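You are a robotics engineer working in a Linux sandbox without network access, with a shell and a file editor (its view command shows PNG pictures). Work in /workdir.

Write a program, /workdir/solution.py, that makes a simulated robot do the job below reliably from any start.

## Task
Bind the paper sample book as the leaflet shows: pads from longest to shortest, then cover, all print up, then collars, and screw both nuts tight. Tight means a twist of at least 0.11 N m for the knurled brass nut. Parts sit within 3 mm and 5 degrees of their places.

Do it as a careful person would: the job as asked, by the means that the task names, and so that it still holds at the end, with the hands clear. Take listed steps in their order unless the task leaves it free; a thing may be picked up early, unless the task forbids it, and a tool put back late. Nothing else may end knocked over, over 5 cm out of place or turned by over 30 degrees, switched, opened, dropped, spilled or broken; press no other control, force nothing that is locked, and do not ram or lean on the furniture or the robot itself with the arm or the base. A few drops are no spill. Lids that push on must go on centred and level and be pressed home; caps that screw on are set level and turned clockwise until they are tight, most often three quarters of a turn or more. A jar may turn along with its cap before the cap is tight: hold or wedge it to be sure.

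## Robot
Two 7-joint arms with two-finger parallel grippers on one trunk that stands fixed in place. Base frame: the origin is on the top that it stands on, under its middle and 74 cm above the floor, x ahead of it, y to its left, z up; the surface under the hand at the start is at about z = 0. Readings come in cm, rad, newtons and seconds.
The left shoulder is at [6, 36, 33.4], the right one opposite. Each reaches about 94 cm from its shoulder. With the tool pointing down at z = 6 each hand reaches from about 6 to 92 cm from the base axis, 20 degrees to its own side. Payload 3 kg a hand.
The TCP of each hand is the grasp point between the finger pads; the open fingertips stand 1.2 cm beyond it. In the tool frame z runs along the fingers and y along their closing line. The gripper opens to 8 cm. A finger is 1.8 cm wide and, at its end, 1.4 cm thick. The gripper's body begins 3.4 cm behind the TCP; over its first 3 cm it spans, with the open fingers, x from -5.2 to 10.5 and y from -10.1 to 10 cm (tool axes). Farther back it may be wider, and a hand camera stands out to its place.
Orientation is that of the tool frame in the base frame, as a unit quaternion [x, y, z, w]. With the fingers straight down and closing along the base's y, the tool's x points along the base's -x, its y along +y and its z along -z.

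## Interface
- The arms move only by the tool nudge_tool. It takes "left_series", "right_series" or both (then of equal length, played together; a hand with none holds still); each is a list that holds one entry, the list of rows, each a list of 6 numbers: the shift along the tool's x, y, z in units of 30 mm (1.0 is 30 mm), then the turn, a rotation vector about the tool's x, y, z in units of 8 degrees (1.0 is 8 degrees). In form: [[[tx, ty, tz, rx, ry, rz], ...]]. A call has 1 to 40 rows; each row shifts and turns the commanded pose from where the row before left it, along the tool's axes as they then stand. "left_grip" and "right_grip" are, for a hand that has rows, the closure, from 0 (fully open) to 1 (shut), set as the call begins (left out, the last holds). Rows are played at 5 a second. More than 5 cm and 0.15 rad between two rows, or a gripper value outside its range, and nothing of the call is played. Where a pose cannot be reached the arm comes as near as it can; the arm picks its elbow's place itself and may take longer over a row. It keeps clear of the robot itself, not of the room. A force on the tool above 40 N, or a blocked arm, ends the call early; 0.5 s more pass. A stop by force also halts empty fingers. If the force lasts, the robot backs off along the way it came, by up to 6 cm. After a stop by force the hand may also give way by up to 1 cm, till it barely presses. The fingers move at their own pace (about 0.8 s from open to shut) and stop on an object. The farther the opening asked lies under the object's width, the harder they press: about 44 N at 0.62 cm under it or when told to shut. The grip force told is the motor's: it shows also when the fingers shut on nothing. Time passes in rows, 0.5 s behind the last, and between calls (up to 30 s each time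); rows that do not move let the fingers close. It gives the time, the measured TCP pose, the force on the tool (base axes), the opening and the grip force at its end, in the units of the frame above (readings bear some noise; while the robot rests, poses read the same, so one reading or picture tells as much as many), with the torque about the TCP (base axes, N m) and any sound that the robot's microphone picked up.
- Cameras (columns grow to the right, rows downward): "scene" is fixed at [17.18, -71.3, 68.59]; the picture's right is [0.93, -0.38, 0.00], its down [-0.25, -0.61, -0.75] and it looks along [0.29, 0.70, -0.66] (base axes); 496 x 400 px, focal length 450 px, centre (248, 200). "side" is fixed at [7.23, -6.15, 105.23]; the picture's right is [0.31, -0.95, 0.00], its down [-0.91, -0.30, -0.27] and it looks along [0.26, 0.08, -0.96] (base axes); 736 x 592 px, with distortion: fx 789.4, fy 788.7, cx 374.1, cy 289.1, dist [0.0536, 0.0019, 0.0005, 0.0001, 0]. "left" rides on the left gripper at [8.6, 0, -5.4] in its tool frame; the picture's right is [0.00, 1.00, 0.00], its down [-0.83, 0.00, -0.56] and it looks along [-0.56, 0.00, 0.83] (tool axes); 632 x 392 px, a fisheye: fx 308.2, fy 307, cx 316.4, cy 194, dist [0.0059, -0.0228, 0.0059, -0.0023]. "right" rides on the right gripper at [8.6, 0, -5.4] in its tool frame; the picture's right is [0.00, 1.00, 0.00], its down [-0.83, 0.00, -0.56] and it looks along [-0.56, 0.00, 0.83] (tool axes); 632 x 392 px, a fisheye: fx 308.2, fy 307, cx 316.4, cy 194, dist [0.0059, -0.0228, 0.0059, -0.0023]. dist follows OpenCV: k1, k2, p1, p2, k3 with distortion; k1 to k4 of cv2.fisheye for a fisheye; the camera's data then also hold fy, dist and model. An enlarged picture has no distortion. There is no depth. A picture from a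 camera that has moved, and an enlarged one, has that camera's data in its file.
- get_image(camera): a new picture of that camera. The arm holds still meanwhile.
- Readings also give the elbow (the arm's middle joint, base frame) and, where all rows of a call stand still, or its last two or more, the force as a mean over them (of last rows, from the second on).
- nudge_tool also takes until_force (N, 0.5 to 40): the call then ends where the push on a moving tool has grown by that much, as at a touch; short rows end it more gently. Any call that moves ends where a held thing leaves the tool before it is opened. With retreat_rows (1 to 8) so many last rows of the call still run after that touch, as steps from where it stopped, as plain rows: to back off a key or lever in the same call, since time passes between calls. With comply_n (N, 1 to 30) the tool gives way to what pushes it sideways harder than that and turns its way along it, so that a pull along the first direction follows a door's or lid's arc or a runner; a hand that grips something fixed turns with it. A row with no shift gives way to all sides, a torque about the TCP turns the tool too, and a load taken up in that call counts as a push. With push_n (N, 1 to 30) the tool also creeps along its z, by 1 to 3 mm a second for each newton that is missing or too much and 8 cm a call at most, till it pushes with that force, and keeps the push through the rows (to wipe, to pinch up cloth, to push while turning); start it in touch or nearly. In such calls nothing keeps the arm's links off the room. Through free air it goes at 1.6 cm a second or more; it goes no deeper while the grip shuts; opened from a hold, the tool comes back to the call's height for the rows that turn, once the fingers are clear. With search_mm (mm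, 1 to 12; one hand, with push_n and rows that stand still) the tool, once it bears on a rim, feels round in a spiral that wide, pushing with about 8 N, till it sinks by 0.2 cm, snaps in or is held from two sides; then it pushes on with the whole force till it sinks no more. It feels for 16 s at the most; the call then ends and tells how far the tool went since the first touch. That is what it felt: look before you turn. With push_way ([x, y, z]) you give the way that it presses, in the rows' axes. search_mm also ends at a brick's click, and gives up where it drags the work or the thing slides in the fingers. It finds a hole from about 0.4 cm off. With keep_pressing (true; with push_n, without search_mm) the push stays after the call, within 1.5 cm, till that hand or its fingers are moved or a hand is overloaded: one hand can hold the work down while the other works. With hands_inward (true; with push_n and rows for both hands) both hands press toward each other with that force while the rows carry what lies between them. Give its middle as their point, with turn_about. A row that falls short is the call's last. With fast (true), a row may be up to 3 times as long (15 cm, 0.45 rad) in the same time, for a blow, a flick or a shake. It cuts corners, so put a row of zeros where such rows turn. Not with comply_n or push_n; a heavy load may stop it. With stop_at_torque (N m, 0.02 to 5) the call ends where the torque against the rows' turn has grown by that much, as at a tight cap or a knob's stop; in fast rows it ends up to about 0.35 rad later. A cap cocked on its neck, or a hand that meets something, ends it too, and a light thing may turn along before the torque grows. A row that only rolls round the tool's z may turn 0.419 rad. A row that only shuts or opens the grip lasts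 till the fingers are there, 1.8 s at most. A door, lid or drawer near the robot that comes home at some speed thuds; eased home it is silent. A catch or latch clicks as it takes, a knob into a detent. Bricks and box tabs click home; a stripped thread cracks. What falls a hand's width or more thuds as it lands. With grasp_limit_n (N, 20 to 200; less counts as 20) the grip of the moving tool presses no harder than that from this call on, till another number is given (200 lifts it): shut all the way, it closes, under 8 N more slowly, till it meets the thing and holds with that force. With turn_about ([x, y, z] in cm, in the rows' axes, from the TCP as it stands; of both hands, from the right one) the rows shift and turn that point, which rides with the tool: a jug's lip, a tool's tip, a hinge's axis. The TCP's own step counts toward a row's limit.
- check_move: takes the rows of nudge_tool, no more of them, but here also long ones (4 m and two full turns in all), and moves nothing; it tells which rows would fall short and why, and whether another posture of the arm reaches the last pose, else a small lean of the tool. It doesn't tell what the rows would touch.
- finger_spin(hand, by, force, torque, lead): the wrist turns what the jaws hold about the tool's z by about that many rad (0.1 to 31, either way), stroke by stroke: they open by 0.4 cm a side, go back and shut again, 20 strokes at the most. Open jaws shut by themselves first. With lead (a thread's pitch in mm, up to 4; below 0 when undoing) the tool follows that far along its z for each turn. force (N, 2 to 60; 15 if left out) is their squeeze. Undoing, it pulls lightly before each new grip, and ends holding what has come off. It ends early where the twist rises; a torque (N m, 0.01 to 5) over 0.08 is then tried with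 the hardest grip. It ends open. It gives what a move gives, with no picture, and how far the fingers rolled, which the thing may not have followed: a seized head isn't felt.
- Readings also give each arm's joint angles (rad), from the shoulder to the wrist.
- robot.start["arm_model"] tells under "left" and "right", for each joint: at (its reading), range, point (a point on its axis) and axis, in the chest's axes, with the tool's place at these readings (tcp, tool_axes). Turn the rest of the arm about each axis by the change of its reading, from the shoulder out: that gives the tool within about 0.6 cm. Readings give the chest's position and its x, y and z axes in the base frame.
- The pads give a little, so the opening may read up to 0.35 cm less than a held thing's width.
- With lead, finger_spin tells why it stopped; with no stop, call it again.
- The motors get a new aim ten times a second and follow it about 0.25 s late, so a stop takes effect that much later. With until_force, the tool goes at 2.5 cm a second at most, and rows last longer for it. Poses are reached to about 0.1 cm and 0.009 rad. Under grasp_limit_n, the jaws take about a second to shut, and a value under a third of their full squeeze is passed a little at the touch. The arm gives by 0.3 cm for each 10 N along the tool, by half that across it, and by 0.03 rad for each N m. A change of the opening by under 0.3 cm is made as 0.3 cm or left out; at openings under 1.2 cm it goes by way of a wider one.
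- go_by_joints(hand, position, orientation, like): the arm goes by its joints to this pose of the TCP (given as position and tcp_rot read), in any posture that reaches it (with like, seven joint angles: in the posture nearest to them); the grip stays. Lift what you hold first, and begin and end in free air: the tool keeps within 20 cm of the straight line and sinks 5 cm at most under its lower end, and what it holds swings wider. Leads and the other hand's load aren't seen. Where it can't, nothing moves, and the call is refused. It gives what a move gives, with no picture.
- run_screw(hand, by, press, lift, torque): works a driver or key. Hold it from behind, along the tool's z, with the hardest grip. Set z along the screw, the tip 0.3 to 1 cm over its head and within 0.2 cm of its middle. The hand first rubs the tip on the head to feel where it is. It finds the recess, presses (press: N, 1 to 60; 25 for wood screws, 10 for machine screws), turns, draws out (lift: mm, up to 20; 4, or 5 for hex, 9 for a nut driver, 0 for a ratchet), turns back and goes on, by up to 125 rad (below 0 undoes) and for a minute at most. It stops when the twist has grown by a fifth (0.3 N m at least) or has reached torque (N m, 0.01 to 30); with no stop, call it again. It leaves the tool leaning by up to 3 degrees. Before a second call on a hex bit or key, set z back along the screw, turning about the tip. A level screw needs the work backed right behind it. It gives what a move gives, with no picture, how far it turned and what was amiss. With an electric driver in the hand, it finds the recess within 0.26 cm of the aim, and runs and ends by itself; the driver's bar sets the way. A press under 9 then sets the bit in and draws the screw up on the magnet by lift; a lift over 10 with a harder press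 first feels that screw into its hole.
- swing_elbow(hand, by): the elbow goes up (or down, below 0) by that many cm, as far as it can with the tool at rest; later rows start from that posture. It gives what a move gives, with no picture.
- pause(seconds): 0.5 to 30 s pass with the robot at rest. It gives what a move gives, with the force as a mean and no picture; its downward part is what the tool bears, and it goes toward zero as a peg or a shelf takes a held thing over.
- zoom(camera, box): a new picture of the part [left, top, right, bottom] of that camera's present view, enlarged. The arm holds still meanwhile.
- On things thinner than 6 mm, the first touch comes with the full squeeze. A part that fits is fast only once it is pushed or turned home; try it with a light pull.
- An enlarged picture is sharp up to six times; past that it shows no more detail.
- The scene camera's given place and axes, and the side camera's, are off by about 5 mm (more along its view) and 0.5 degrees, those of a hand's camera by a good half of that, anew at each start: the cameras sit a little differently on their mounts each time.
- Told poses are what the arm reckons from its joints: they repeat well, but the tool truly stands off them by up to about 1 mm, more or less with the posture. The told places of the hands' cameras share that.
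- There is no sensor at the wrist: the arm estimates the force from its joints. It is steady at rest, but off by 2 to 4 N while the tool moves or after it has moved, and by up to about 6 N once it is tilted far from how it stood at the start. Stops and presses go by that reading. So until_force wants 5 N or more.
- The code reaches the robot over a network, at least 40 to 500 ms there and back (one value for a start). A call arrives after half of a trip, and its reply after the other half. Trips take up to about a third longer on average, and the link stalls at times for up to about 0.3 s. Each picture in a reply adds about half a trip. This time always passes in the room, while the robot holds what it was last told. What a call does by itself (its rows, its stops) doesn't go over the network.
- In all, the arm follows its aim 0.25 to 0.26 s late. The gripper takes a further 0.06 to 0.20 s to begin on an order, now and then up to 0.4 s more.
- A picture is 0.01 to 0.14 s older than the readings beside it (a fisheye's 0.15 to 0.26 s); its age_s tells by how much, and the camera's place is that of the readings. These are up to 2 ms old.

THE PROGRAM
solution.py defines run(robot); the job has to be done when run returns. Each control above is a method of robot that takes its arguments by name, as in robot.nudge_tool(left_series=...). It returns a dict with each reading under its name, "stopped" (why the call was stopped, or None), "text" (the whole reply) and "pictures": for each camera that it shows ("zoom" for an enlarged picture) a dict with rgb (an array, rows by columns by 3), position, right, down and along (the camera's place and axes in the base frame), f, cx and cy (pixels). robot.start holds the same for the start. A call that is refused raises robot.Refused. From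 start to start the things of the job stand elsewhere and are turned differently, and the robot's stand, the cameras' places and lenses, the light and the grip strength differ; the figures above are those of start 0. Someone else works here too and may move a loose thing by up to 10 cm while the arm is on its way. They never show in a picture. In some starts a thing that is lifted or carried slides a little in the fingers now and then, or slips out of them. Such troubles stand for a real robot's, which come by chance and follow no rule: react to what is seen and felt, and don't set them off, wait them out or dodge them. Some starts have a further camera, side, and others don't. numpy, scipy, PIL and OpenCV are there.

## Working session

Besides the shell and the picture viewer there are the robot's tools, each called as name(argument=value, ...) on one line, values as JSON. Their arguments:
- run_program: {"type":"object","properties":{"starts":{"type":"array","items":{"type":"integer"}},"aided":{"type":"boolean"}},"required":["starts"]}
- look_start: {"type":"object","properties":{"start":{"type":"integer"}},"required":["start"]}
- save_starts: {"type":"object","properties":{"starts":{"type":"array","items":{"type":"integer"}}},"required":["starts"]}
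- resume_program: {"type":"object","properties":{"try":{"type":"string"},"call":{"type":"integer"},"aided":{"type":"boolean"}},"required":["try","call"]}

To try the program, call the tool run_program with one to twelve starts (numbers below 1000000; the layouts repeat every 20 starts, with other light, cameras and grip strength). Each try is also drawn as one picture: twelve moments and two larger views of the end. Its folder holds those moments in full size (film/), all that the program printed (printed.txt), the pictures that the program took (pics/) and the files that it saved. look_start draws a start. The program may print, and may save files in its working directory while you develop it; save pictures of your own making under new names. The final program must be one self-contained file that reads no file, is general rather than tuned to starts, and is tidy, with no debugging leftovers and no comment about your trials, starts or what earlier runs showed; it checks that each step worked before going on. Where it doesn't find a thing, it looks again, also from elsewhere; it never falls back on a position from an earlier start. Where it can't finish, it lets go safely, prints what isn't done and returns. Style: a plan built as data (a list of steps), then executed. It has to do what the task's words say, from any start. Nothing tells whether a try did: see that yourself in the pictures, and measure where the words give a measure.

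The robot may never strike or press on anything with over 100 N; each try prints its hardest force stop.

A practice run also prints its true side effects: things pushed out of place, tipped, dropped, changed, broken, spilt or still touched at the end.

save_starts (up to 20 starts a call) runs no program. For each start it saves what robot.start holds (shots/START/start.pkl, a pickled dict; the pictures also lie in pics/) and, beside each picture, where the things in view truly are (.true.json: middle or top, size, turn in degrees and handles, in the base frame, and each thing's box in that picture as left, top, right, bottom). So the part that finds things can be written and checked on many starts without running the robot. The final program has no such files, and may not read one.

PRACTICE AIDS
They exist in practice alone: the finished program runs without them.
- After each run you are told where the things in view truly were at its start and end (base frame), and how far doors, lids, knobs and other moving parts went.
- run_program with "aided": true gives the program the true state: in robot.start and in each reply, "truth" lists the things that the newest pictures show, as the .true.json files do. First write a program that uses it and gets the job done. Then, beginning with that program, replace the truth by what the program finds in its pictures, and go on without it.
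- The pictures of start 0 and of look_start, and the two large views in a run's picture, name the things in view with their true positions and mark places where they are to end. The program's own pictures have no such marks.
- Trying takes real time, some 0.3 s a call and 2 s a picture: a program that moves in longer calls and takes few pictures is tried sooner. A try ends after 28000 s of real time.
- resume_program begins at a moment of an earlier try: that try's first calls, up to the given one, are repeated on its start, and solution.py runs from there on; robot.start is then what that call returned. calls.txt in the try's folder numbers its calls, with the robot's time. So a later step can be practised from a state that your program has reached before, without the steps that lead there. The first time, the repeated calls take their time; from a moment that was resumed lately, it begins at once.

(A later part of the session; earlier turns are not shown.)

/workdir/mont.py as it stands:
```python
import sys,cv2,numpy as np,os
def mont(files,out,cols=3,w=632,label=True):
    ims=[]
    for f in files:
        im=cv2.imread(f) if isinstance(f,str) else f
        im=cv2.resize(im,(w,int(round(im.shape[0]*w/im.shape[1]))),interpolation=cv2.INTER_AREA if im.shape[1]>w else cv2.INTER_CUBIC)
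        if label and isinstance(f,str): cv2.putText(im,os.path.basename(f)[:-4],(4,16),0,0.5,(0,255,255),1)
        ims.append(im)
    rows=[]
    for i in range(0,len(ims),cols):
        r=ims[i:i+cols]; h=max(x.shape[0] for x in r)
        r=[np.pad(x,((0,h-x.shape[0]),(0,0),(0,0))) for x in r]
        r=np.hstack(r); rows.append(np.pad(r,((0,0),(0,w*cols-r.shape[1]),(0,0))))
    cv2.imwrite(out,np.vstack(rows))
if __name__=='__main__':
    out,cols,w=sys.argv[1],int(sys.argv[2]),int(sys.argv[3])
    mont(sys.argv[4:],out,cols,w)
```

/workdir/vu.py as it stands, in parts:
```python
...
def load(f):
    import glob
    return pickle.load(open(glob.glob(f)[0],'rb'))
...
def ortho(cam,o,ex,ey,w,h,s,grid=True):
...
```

View /workdir/v/m.png

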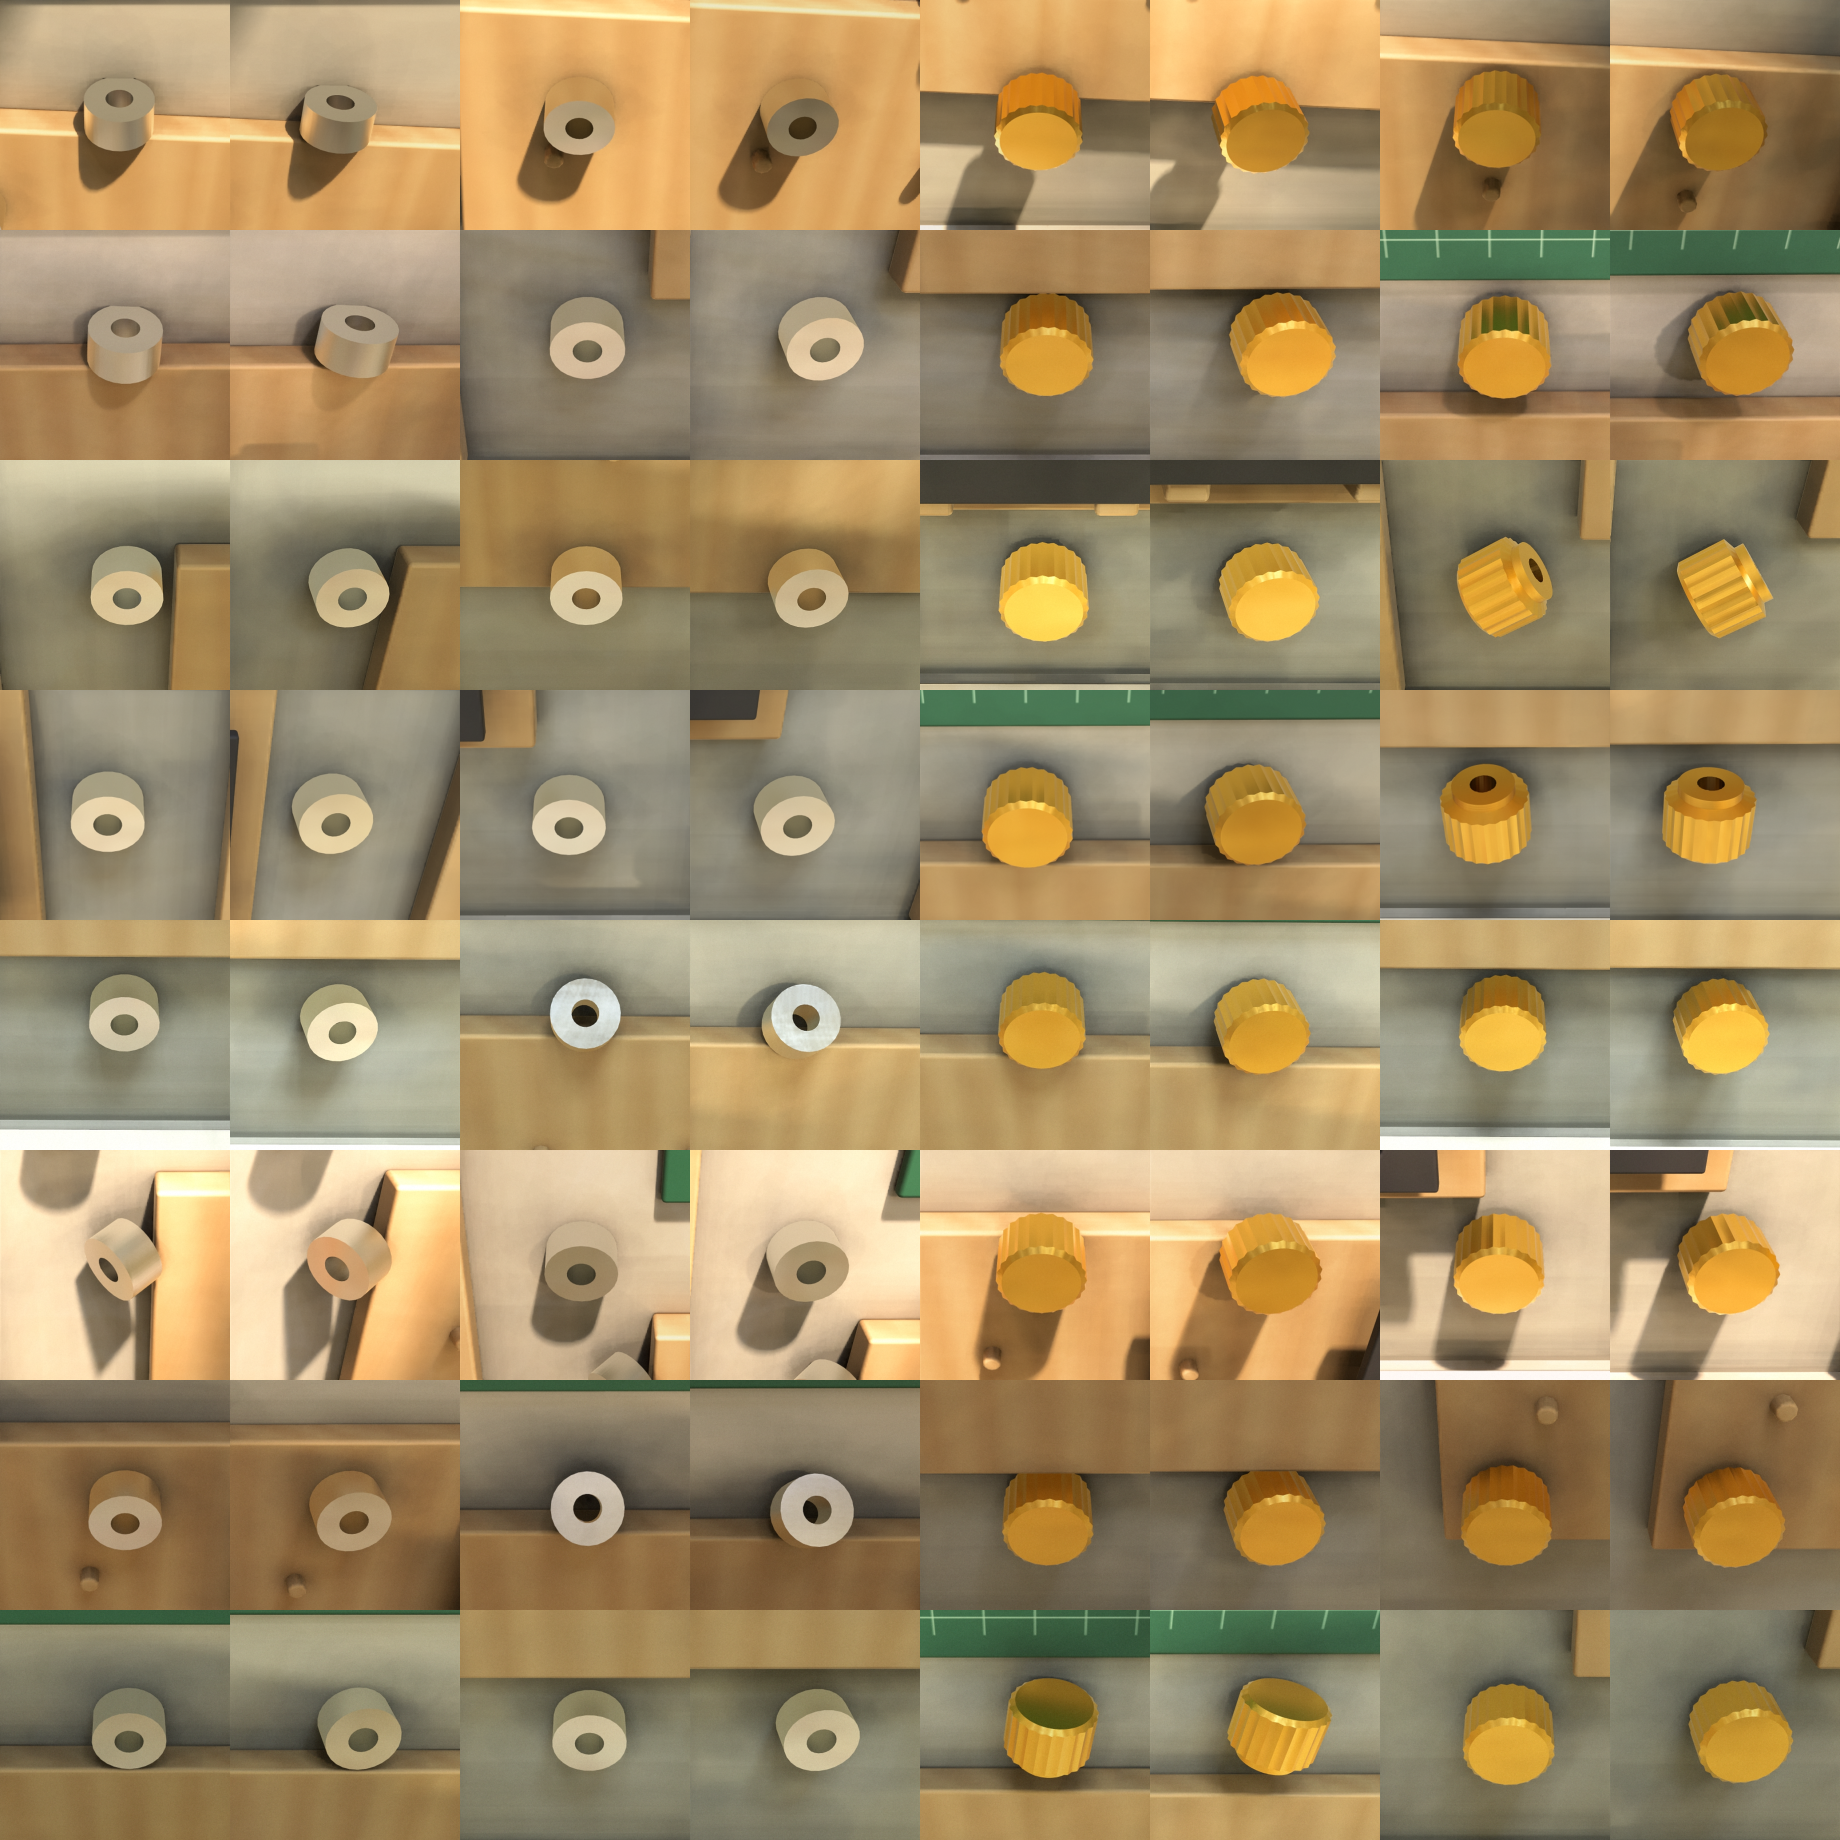

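```bash
cd /workdir; python3 - <<'EOF'
from vu import *
from mont import mont
import glob
ims=[]
for s in (22,37,39):
    c=load(f'runs/005_start{s}/p001*'); ims.append(c['rgb'][...,::-1].copy())
mont(ims,'v/a.png',3,600)
ims=[]
for s in (22,37):
    for k in ('p003','p007','p009','p011','p013','p015'):
        ims.append(load(f'runs/005_start{s}/{k}*')['rgb'][...,::-1].copy())
mont(ims,'v/b.png',6,300)
c=load('runs/005_start34/p013*'); a=ortho(c,[38,-13,0.8],[0,1,0],[1,0,0],18,14,50) if 0 else ortho(c,[38,-13,0.8],[0,1,0],[1,0,0],18,12,50)
c=load('runs/005_start34/p015*'); b=ortho(c,[38,0,1.6],[0,1,0],[1,0,0],18,12,50)
cv2.imwrite('v/m.png',np.vstack([cv2.imread('v/a.png'),cv2.imread('v/b.png'),np.hstack([a,b])]))
EOF
```

```text
(no output)
```

View /workdir/v/m.png

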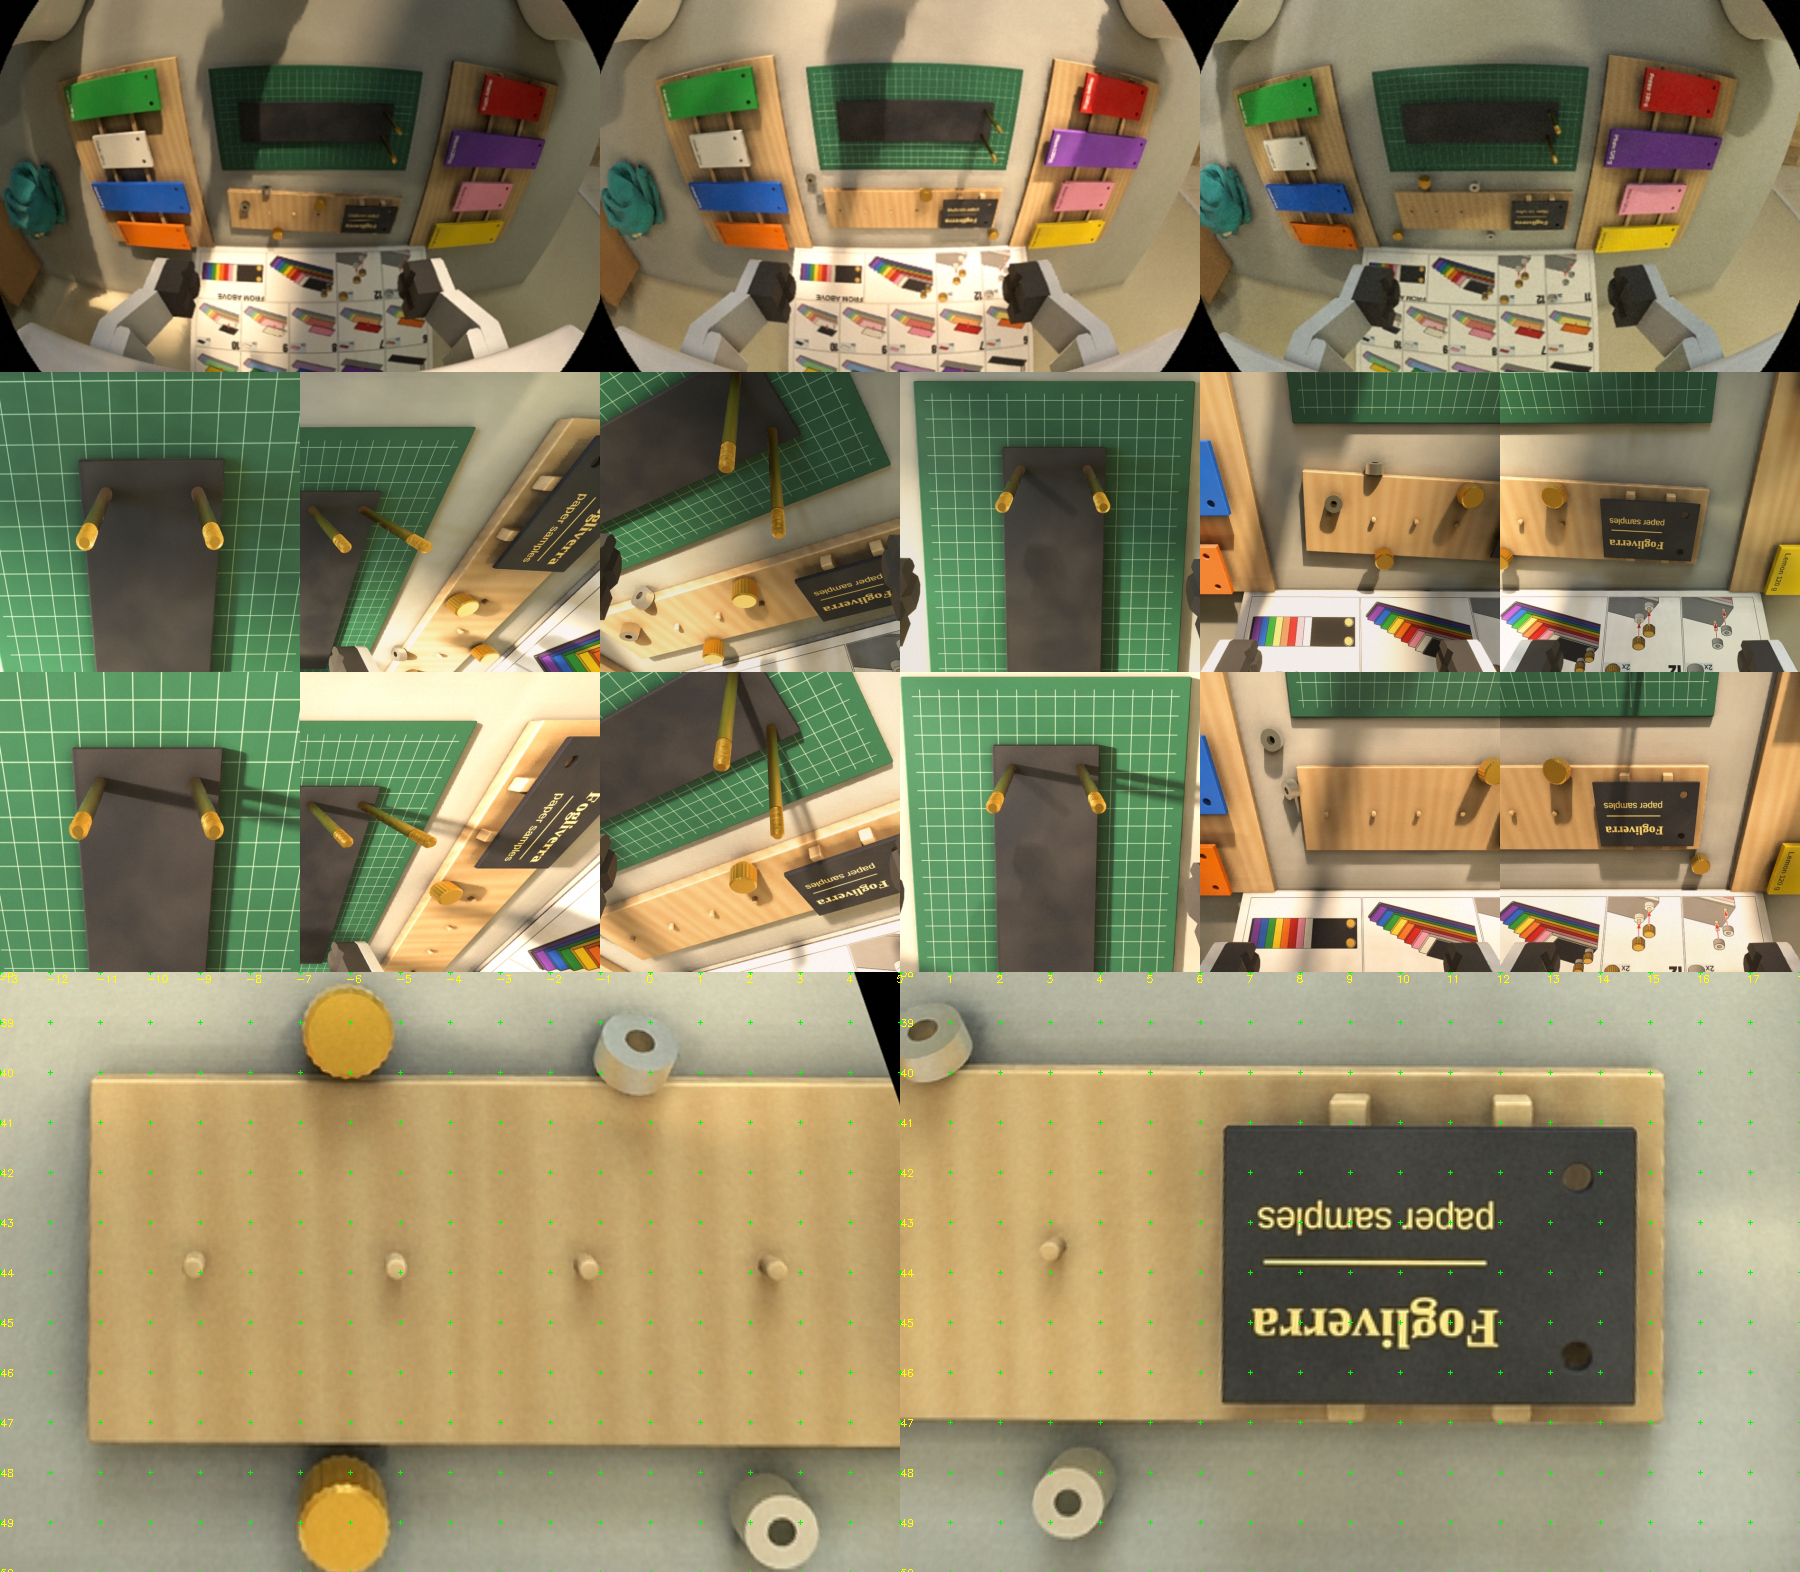

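```bash
cd /workdir && ls -la && cat kin.py && cat head1.py && cat vu.py pk.py mont.py
```

```text
total 64
drwxr-xr-x  7 agent agent 4096 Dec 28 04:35 .
drwxr-xr-x 22 root  root  4096 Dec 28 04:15 ..
-rw-r--r--  1 agent agent 1784 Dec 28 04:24 head0.py
-rw-r--r--  1 agent agent 3083 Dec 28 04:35 head1.py
-rw-r--r--  1 agent agent 2626 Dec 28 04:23 kin.py
-rw-r--r--  1 agent agent  832 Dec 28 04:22 mont.py
drwxr-xr-x  2 agent agent 4096 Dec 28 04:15 pics
-rw-r--r--  1 agent agent  301 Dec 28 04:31 pk.py
drwxr-xr-x 14 agent agent 4096 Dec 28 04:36 runs
drwxr-xr-x 22 agent agent 4096 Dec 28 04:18 shots
-rw-r--r--  1 agent agent 4150 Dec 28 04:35 solution.py
drwxr-xr-x  3 agent agent 4096 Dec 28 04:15 start0
drwxr-xr-x  2 agent agent 4096 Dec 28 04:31 v
-rw-r--r--  1 agent agent 1287 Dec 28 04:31 vu.py
import numpy as np, pickle
from scipy.spatial.transform import Rotation as Rot
from scipy.optimize import least_squares
S=pickle.load(open('shots/0/start.pkl','rb'))
def down(yaw, pitch=0.0, roll=0):
    return (Rot.from_euler('z', yaw, degrees=True) * Rot.from_matrix(np.diag([-1., 1, -1])) * Rot.from_euler('y', pitch, degrees=True)* Rot.from_euler('x', roll, degrees=True)).as_matrix()
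def rot(a,t):
    K=np.array([[0,-a[2],a[1]],[a[2],0,-a[0]],[-a[1],a[0],0]])
    return np.eye(3)+np.sin(t)*K+(1-np.cos(t))*K@K
class Arm:
    def __init__(s,h):
        m=S['arm_model'][h]; s.at=np.array(m['at']); s.rng=np.array(m['range']); s.pt=np.array(m['point'])+[0,0,33.4]
        s.ax=np.array(m['axis']); s.ax/=np.linalg.norm(s.ax,axis=1)[:,None]; s.tcp=np.array(m['tcp'])+[0,0,33.4]
        s.R=Rot.from_matrix(np.array(m['tool_axes']).T).as_matrix()
    def fk(s,q,full=False):
        R=np.eye(3); t=np.zeros(3); P=[];A=[]
        for i in range(7):
            P.append(R@s.pt[i]+t); A.append(R@s.ax[i])
            Ri=rot(s.ax[i],q[i]-s.at[i]); t=t+R@(s.pt[i]-Ri@s.pt[i]); R=R@Ri
        p=R@s.tcp+t
        if full: return p,R@s.R,np.array(P),np.array(A)
        return p,R@s.R
    def ik(s,p,R,q0,it=60):
        q=np.array(q0,float)
        for _ in range(it):
            pp,RR,P,A=s.fk(q,True)
            e=np.r_[(p-pp)/30,Rot.from_matrix(R@RR.T).as_rotvec()]
            if np.linalg.norm(e)<1e-4: return q
            J=np.vstack([np.cross(A,pp-P).T/30,A.T])
            dq=J.T@np.linalg.solve(J@J.T+1e-3*np.eye(6),e)
            dq*=min(1,0.5/np.abs(dq).max())
            q=np.clip(q+dq,s.rng[:,0],s.rng[:,1])
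        return None
    def margin(s,q): return np.minimum(q-s.rng[:,0],s.rng[:,1]-q).min()
    def sols(s,p,R,n=60,seed=0):
        rs=np.random.RandomState(seed); out=[]
        for _ in range(n):
            q=s.ik(np.array(p,float),R,rs.uniform(s.rng[:,0],s.rng[:,1]))
            if q is not None: out.append(q)
        return sorted(out,key=lambda q:-s.margin(q))
if __name__=='__main__':
    np.set_printoptions(precision=2,suppress=True,linewidth=200)
    L,Rr=Arm('left'),Arm('right')
    print(L.fk([2.063, 0.059, -1.119, 2.784, 0.157, 0.339, -0.773]))
    for nm,A,yaw,pts in [('left',L,-90,[(23.6,30.5),(23.6,25.5),(32.2,33),(32.2,28),(29.5,5),(29.5,10)]),('right',Rr,90,[(23.6,-26.5),(23.6,-31.5),(32.2,-29),(32.2,-34),(29.5,5),(29.5,0)])]:
        for x,y in pts:
            for z in (2.8,11):
                so=A.sols([x,y,z],down(yaw))
                print(nm,x,y,z,len(so))
                for q in so[:2]: print('     ',q,round(A.margin(q),2),A.fk(q,True)[2][3],A.fk(q,True)[2][4])
import numpy as np, time, pickle
from scipy.spatial.transform import Rotation as Rot
LOG=open('log.txt','w')
def log(*a): print(*a,file=LOG,flush=True)

def down(yaw, pitch=0.0, roll=0.0):
    return (Rot.from_euler('z', yaw, degrees=True) * Rot.from_matrix(np.diag([-1., 1, -1])) * Rot.from_euler('y', pitch, degrees=True)* Rot.from_euler('x', roll, degrees=True)).as_matrix()

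def proj(cam, P):
    d = np.array(P, float) - cam['position']
    x, y, z = d @ cam['right'], d @ cam['down'], d @ cam['along']
    if cam.get('model') == 'fisheye':
        r = np.hypot(x, y); th = np.arctan2(r, z); k = cam['dist']
        td = th*(1+k[0]*th**2+k[1]*th**4+k[2]*th**6+k[3]*th**8)
        return cam['cx']+cam['f']*td*x/r, cam['cy']+cam['fy']*td*y/r
    return cam['cx']+cam['f']*x/z, cam['cy']+cam['f']*y/z

class B:
    def __init__(s, robot):
        s.r = robot; s.last = robot.start
        s.cmd = {h: s.pose(h) for h in ('left','right')}
        s.n=0
    def pose(s, h):
        return np.array(s.last[h+'_position']), Rot.from_quat(s.last[h+'_tcp_rot']).as_matrix()
    def rows(s, start, p, R, step=3.0):
        p0, R0 = start
        rv = Rot.from_matrix(R0.T @ R).as_rotvec()
        n = int(max(1, np.ceil(np.linalg.norm(p-p0)/step), np.ceil(np.linalg.norm(rv)/0.13)))
        rows = []
        Rk = R0
        for k in range(n):
            rows.append(list(Rk.T @ (p-p0)/n/3) + list(np.degrees(rv/n)/8))
            Rk = Rk @ Rot.from_rotvec(rv/n).as_matrix()
        return [[float(x) for x in r] for r in rows]
    def move(s, h, p, R, step=3.0, grip=None, **kw):
        p = np.array(p, float)
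        if grip is not None: kw[h+'_grip']=grip
        s.last = s.r.nudge_tool(**{h+'_series': [s.rows(s.cmd[h], p, R, step)]}, **kw)
        p1, R1 = s.pose(h)
        s.cmd[h]=(p,R) if np.linalg.norm(p1-p)<0.4 and not s.last['stopped'] else (p1,R1)
        log('move', h, p.round(2), 'err', (p1-p).round(3), Rot.from_matrix(R.T @ R1).as_rotvec().round(4), s.last['stopped'], 't', s.last['clock'], s.last[h+'_joint angles'], s.last[h+'_force'], s.last[h+'_moment'], s.last[h+'_opening'], s.last[h+'_gripper_force'], s.last.get('sound',''))
    def grip(s,h,g,**kw):
        s.move(h,*s.cmd[h],grip=g,**kw)
    def check(s,h,pts):
        rows=[]; a=s.cmd[h]
        for p,R in pts:
            p=np.array(p,float); rows+=s.rows(a,p,R,4.9); a=(p,R)
        return s.r.check_move(**{h+'_series': [rows]})['text']
    def keep(s,pic,tag):
        s.n+=1
        d={k:v for k,v in pic.items()}; d['truth0']=s.r.start.get('truth'); d['state']={k:v for k,v in s.last.items() if k not in('pictures','text')}
        pickle.dump(d,open(f'p{s.n:03d}_{tag}.pkl','wb'))
        return pic
    def img(s,c,tag=''):
        return s.keep(s.r.get_image(camera=c)['pictures'][c],c+tag)
    def zoom(s,c,cam,P,w=106,h=None,tag=''):
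        u,v=proj(cam,P); h=h or w; H,W=cam['rgb'].shape[:2]
        u=np.clip(u,w/2,W-w/2); v=np.clip(v,h/2,H-h/2)
        r=s.r.zoom(camera=c, box=[int(u-w/2), int(v-h/2), int(u+w/2), int(v+h/2)])
        return s.keep(r['pictures']['zoom'],'zoom'+c+tag)
import pickle,numpy as np,cv2
from scipy.spatial.transform import Rotation as Rot
def load(f):
    import glob
    return pickle.load(open(glob.glob(f)[0],'rb'))
def proj(cam,P):
    d=np.asarray(P,float)-cam['position']
    x,y,z=d@cam['right'],d@cam['down'],d@cam['along']
    if cam.get('model')=='fisheye':
        r=np.hypot(x,y)+1e-9; th=np.arctan2(r,z); k=cam['dist']
        td=th*(1+k[0]*th**2+k[1]*th**4+k[2]*th**6+k[3]*th**8)
        return np.stack([cam['cx']+cam['f']*td*x/r,cam['cy']+cam['fy']*td*y/r],-1)
    return np.stack([cam['cx']+cam['f']*x/z,cam['cy']+cam['f']*y/z],-1)
def ortho(cam,o,ex,ey,w,h,s,grid=True):
    u,v=np.meshgrid((np.arange(int(w*s))+.5)/s,(np.arange(int(h*s))+.5)/s)
    P=np.array(o,float)+u[...,None]*np.array(ex,float)+v[...,None]*np.array(ey,float)
    uv=proj(cam,P).astype(np.float32)
    im=cv2.remap(cam['rgb'],uv[...,0],uv[...,1],cv2.INTER_LINEAR)[...,::-1].copy()
    if grid:
        for i in range(int(w)+1):
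            for j in range(int(h)+1):
                cv2.drawMarker(im,(int(i*s),int(j*s)),(0,255,0),0,5)
            cv2.putText(im,'%g'%round(np.dot(o,ex)+i,1),(int(i*s)-4,10),0,0.33,(0,255,255))
        for j in range(int(h)+1): cv2.putText(im,'%g'%round(np.dot(o,ey)+j,1),(0,int(j*s)+4),0,0.33,(0,255,255))
    return im
import sys,pickle,cv2,os
from mont import mont
out,cols,w=sys.argv[1],int(sys.argv[2]),int(sys.argv[3])
ims=[]
for f in sys.argv[4:]:
    im=pickle.load(open(f,'rb'))['rgb'][...,::-1].copy()
    cv2.putText(im,os.path.basename(f)[:-4],(4,16),0,0.55,(0,255,255),1); ims.append(im)
mont(ims,out,cols,w)
import sys,cv2,numpy as np,os
def mont(files,out,cols=3,w=632,label=True):
    ims=[]
    for f in files:
        im=cv2.imread(f) if isinstance(f,str) else f
        im=cv2.resize(im,(w,int(round(im.shape[0]*w/im.shape[1]))),interpolation=cv2.INTER_AREA if im.shape[1]>w else cv2.INTER_CUBIC)
        if label and isinstance(f,str): cv2.putText(im,os.path.basename(f)[:-4],(4,16),0,0.5,(0,255,255),1)
        ims.append(im)
    rows=[]
    for i in range(0,len(ims),cols):
        r=ims[i:i+cols]; h=max(x.shape[0] for x in r)
        r=[np.pad(x,((0,h-x.shape[0]),(0,0),(0,0))) for x in r]
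        r=np.hstack(r); rows.append(np.pad(r,((0,0),(0,w*cols-r.shape[1]),(0,0))))
    cv2.imwrite(out,np.vstack(rows))
if __name__=='__main__':
    out,cols,w=sys.argv[1],int(sys.argv[2]),int(sys.argv[3])
    mont(sys.argv[4:],out,cols,w)
```

```bash
cd /workdir && cat solution.py | tail -80; ls runs; ls runs/005_start22; cat shots/0/pics/*side.true.json | head -150
```

```text
def down(yaw, pitch=0.0, roll=0.0):
    return (Rot.from_euler('z', yaw, degrees=True) * Rot.from_matrix(np.diag([-1., 1, -1])) * Rot.from_euler('y', pitch, degrees=True)* Rot.from_euler('x', roll, degrees=True)).as_matrix()

def proj(cam, P):
    d = np.array(P, float) - cam['position']
    x, y, z = d @ cam['right'], d @ cam['down'], d @ cam['along']
    if cam.get('model') == 'fisheye':
        r = np.hypot(x, y); th = np.arctan2(r, z); k = cam['dist']
        td = th*(1+k[0]*th**2+k[1]*th**4+k[2]*th**6+k[3]*th**8)
        return cam['cx']+cam['f']*td*x/r, cam['cy']+cam['fy']*td*y/r
    return cam['cx']+cam['f']*x/z, cam['cy']+cam['f']*y/z

class B:
    def __init__(s, robot):
        s.r = robot; s.last = robot.start
        s.cmd = {h: s.pose(h) for h in ('left','right')}
        s.n=0
    def pose(s, h):
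        return np.array(s.last[h+'_position']), Rot.from_quat(s.last[h+'_tcp_rot']).as_matrix()
    def rows(s, start, p, R, step=3.0):
        p0, R0 = start
        rv = Rot.from_matrix(R0.T @ R).as_rotvec()
        n = int(max(1, np.ceil(np.linalg.norm(p-p0)/step), np.ceil(np.linalg.norm(rv)/0.13)))
        rows = []
        Rk = R0
        for k in range(n):
            rows.append(list(Rk.T @ (p-p0)/n/3) + list(np.degrees(rv/n)/8))
            Rk = Rk @ Rot.from_rotvec(rv/n).as_matrix()
        return [[float(x) for x in r] for r in rows]
    def move(s, h, p, R, step=3.0, grip=None, **kw):
        p = np.array(p, float)
        if grip is not None: kw[h+'_grip']=grip
        s.last = s.r.nudge_tool(**{h+'_series': [s.rows(s.cmd[h], p, R, step)]}, **kw)
        p1, R1 = s.pose(h)
        s.cmd[h]=(p,R) if np.linalg.norm(p1-p)<0.4 and not s.last['stopped'] else (p1,R1)
        log('move', h, p.round(2), 'err', (p1-p).round(3), Rot.from_matrix(R.T @ R1).as_rotvec().round(4), s.last['stopped'], 't', s.last['clock'], s.last[h+'_joint angles'], s.last[h+'_force'], s.last[h+'_moment'], s.last[h+'_opening'], s.last[h+'_gripper_force'], s.last.get('sound',''))
    def grip(s,h,g,**kw):
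        s.move(h,*s.cmd[h],grip=g,**kw)
    def check(s,h,pts):
        rows=[]; a=s.cmd[h]
        for p,R in pts:
            p=np.array(p,float); rows+=s.rows(a,p,R,4.9); a=(p,R)
        return s.r.check_move(**{h+'_series': [rows]})['text']
    def keep(s,pic,tag):
        s.n+=1
        d={k:v for k,v in pic.items()}; d['truth0']=s.r.start.get('truth'); d['state']={k:v for k,v in s.last.items() if k not in('pictures','text')}
        pickle.dump(d,open(f'p{s.n:03d}_{tag}.pkl','wb'))
        return pic
    def img(s,c,tag=''):
        return s.keep(s.r.get_image(camera=c)['pictures'][c],c+tag)
    def zoom(s,c,cam,P,w=106,h=None,tag=''):
        u,v=proj(cam,P); h=h or w; H,W=cam['rgb'].shape[:2]
        u=np.clip(u,w/2,W-w/2); v=np.clip(v,h/2,H-h/2)
        r=s.r.zoom(camera=c, box=[int(u-w/2), int(v-h/2), int(u+w/2), int(v+h/2)])
        return s.keep(r['pictures']['zoom'],'zoom'+c+tag)
def run(robot):
    b = B(robot)
    T = robot.start['truth']
    bk=[t for t in T if t['name'].startswith('back')][0]
    a=np.radians(bk['yaw']+180); c0=np.array(bk['centre']); tip=c0+8.8*np.array([np.cos(a),np.sin(a),0]); tip[2]=7.5
    b.move('right', [45, -48, 45], down(0))
    b.move('left', [40, 15, 33], down(0))
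    b.move('left', [24, 0, 30], down(0))
    b.img('left','survey')
    def view(P,yaw,pitch,rel,w,tag):
        R=down(yaw,pitch); b.move('left',np.array(P)-R@np.array(rel,float),R)
        c=b.img('left',tag); b.zoom('left',c,P,w,tag=tag)
    view(tip,-90,0,[5,0,8],160,'cal')
    view(tip,-90,0,[5,0,3],220,'cal')
    view(tip,-90,0,[5,6,3],220,'cal')
    view(tip,-30,0,[0,0,3],220,'cal')
    view(tip,-90,25,[0,0,4],220,'cal')
    b.move('left', [32, tip[1]-8, 18], down(-45))
    for dy in (-9,9):
        view([44,c0[1]+dy,0],0,0,[1,0,16],300,'wide')
    for t in T:
        if t['name'].endswith(('nut','collar')):
            P=np.array(t['centre'])
            view(P,0,0,[-2,0,7],90,'part')
            view(P,0,0,[1,4,6],100,'part')
002_start0
003_start19
003_start6
004_start0
005_start22
005_start23
005_start30
005_start32
005_start34
005_start37
005_start38
005_start39
calls.txt
film
film.png
log.txt
p001_leftsurvey.pkl
p002_leftcal.pkl
p003_zoomleftcal.pkl
p004_leftcal.pkl
p005_zoomleftcal.pkl
p006_leftcal.pkl
p007_zoomleftcal.pkl
p008_leftcal.pkl
p009_zoomleftcal.pkl
p010_leftcal.pkl
p011_zoomleftcal.pkl
p012_leftwide.pkl
p013_zoomleftwide.pkl
p014_leftwide.pkl
p015_zoomleftwide.pkl
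p016_leftpart.pkl
p017_zoomleftpart.pkl
p018_leftpart.pkl
p019_zoomleftpart.pkl
p020_leftpart.pkl
p021_zoomleftpart.pkl
p022_leftpart.pkl
p023_zoomleftpart.pkl
p024_leftpart.pkl
p025_zoomleftpart.pkl
p026_leftpart.pkl
p027_zoomleftpart.pkl
p028_leftpart.pkl
p029_zoomleftpart.pkl
p030_leftpart.pkl
p031_zoomleftpart.pkl
pics
printed.txt
solution.py
{"time_s": 0.0, "things": [{"name": "back board with posts", "centre": [29.5, 2.0, 3.9], "size": [20.0, 5.6, 7.2], "yaw": -90.0, "tilt": 0, "foot_top_z": [0.3, 7.5], "box": [288, 283, 441, 372]}, {"name": "purple paper pad", "centre": [32.2, 30.5, 1.9], "size": [19.6, 5.6, 0.6], "yaw": -90.0, "tilt": 0, "foot_top_z": [1.6, 2.2], "box": [99, 207, 248, 287]}, {"name": "blue paper pad", "centre": [40.8, -26.5, 1.9], "size": [18.2, 5.6, 0.6], "yaw": -90.0, "tilt": 0, "foot_top_z": [1.6, 2.2], "box": [521, 275, 664, 355]}, {"name": "green paper pad", "centre": [23.6, -26.5, 1.9], "size": [16.8, 5.6, 0.6], "yaw": -90.0, "tilt": 0, "foot_top_z": [1.6, 2.2], "box": [491, 396, 630, 480]}, {"name": "yellow paper pad", "centre": [49.4, 30.5, 1.9], "size": [15.4, 5.6, 0.6], "yaw": -90.0, "tilt": 0, "foot_top_z": [1.6, 2.2], "box": [161, 106, 277, 172]}, {"name": "orange paper pad", "centre": [49.4, -26.5, 1.9], "size": [14.0, 5.6, 0.6], "yaw": -90.0, "tilt": 0, "foot_top_z": [1.6, 2.2], "box": [552, 223, 663, 291]}, {"name": "red paper pad", "centre": [23.6, 30.5, 1.9], "size": [12.6, 5.6, 0.6], "yaw": -90.0, "tilt": 0, "foot_top_z": [1.6, 2.2], "box": [97, 271, 202, 338]}, {"name": "pink paper pad", "centre": [40.8, 30.5, 1.9], "size": [11.2, 5.6, 0.6], "yaw": -90.0, "tilt": 0, "foot_top_z": [1.6, 2.2], "box": [152, 162, 242, 221]}, {"name": "white paper pad", "centre": [32.2, -26.5, 1.9], "size": [9.8, 5.6, 0.6], "yaw": -90.0, "tilt": 0,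 "foot_top_z": [1.6, 2.2], "box": [534, 343, 618, 406]}, {"name": "front cover", "centre": [45.5, 11.7, 1.8], "size": [8.4, 5.6, 0.3], "yaw": -86.0, "tilt": 0, "foot_top_z": [1.6, 1.9], "box": [301, 177, 368, 226]}, {"name": "steel collar", "centre": [46.7, -6.5, 1.2], "size": [1.5, 1.5, 0.8], "yaw": -113.0, "tilt": 0, "foot_top_z": [0.8, 1.6], "box": [455, 227, 467, 240]}, {"name": "steel collar", "centre": [39.5, -5.0, 0.4], "size": [1.5, 1.5, 0.8], "yaw": 124.0, "tilt": 0, "foot_top_z": [0.0, 0.8], "box": [429, 273, 441, 284]}, {"name": "knurled brass nut", "centre": [49.3, -2.6, 1.5], "size": [1.8, 1.7, 1.4], "yaw": -127.0, "tilt": 0, "foot_top_z": [0.8, 2.3], "box": [433, 200, 447, 215]}, {"name": "knurled brass nut", "centre": [49.9, 1.1, 1.5], "size": [1.8, 1.7, 1.4], "yaw": 22.0, "tilt": 0, "foot_top_z": [0.8, 2.3], "box": [410, 189, 423, 204]}, {"name": "sample book leaflet", "centre": [62.6, 2.0, 13.3], "size": [42.0, 19.3, 26.5], "yaw": -90.0, "tilt": 0, "foot_top_z": [0.0, 26.5], "box": [278, -18, 631, 221]}, {"name": "left pad board", "centre": [36.5, 30.5, 0.8], "size": [22.0, 33.0, 1.6], "yaw": -90.0, "tilt": 0, "foot_top_z": [0.0, 1.6], "box": [65, 100, 301, 357]}]}
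```

View /workdir/start0/pics/000_side.png

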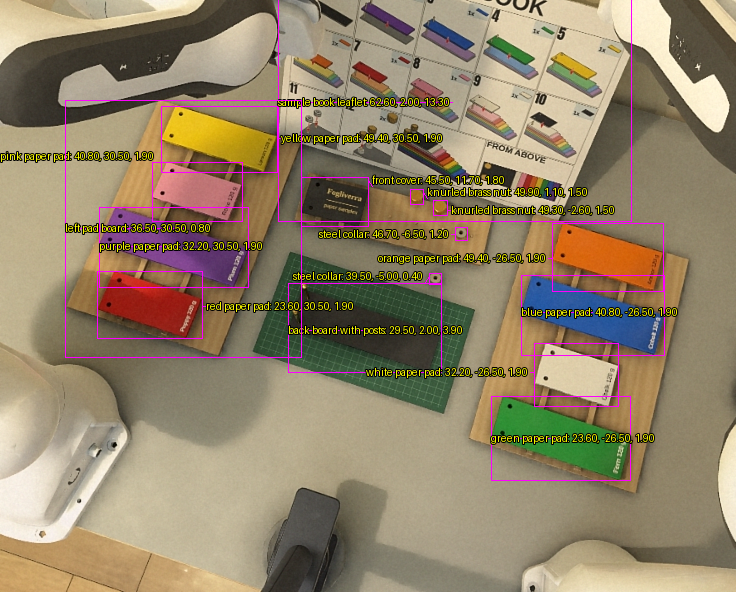

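```bash
cd /workdir && python3 pk.py v/m.png 2 632 runs/005_start22/p001* runs/005_start30/p001* runs/005_start34/p001* runs/005_start39/p001*
```

```text
(no output)
```

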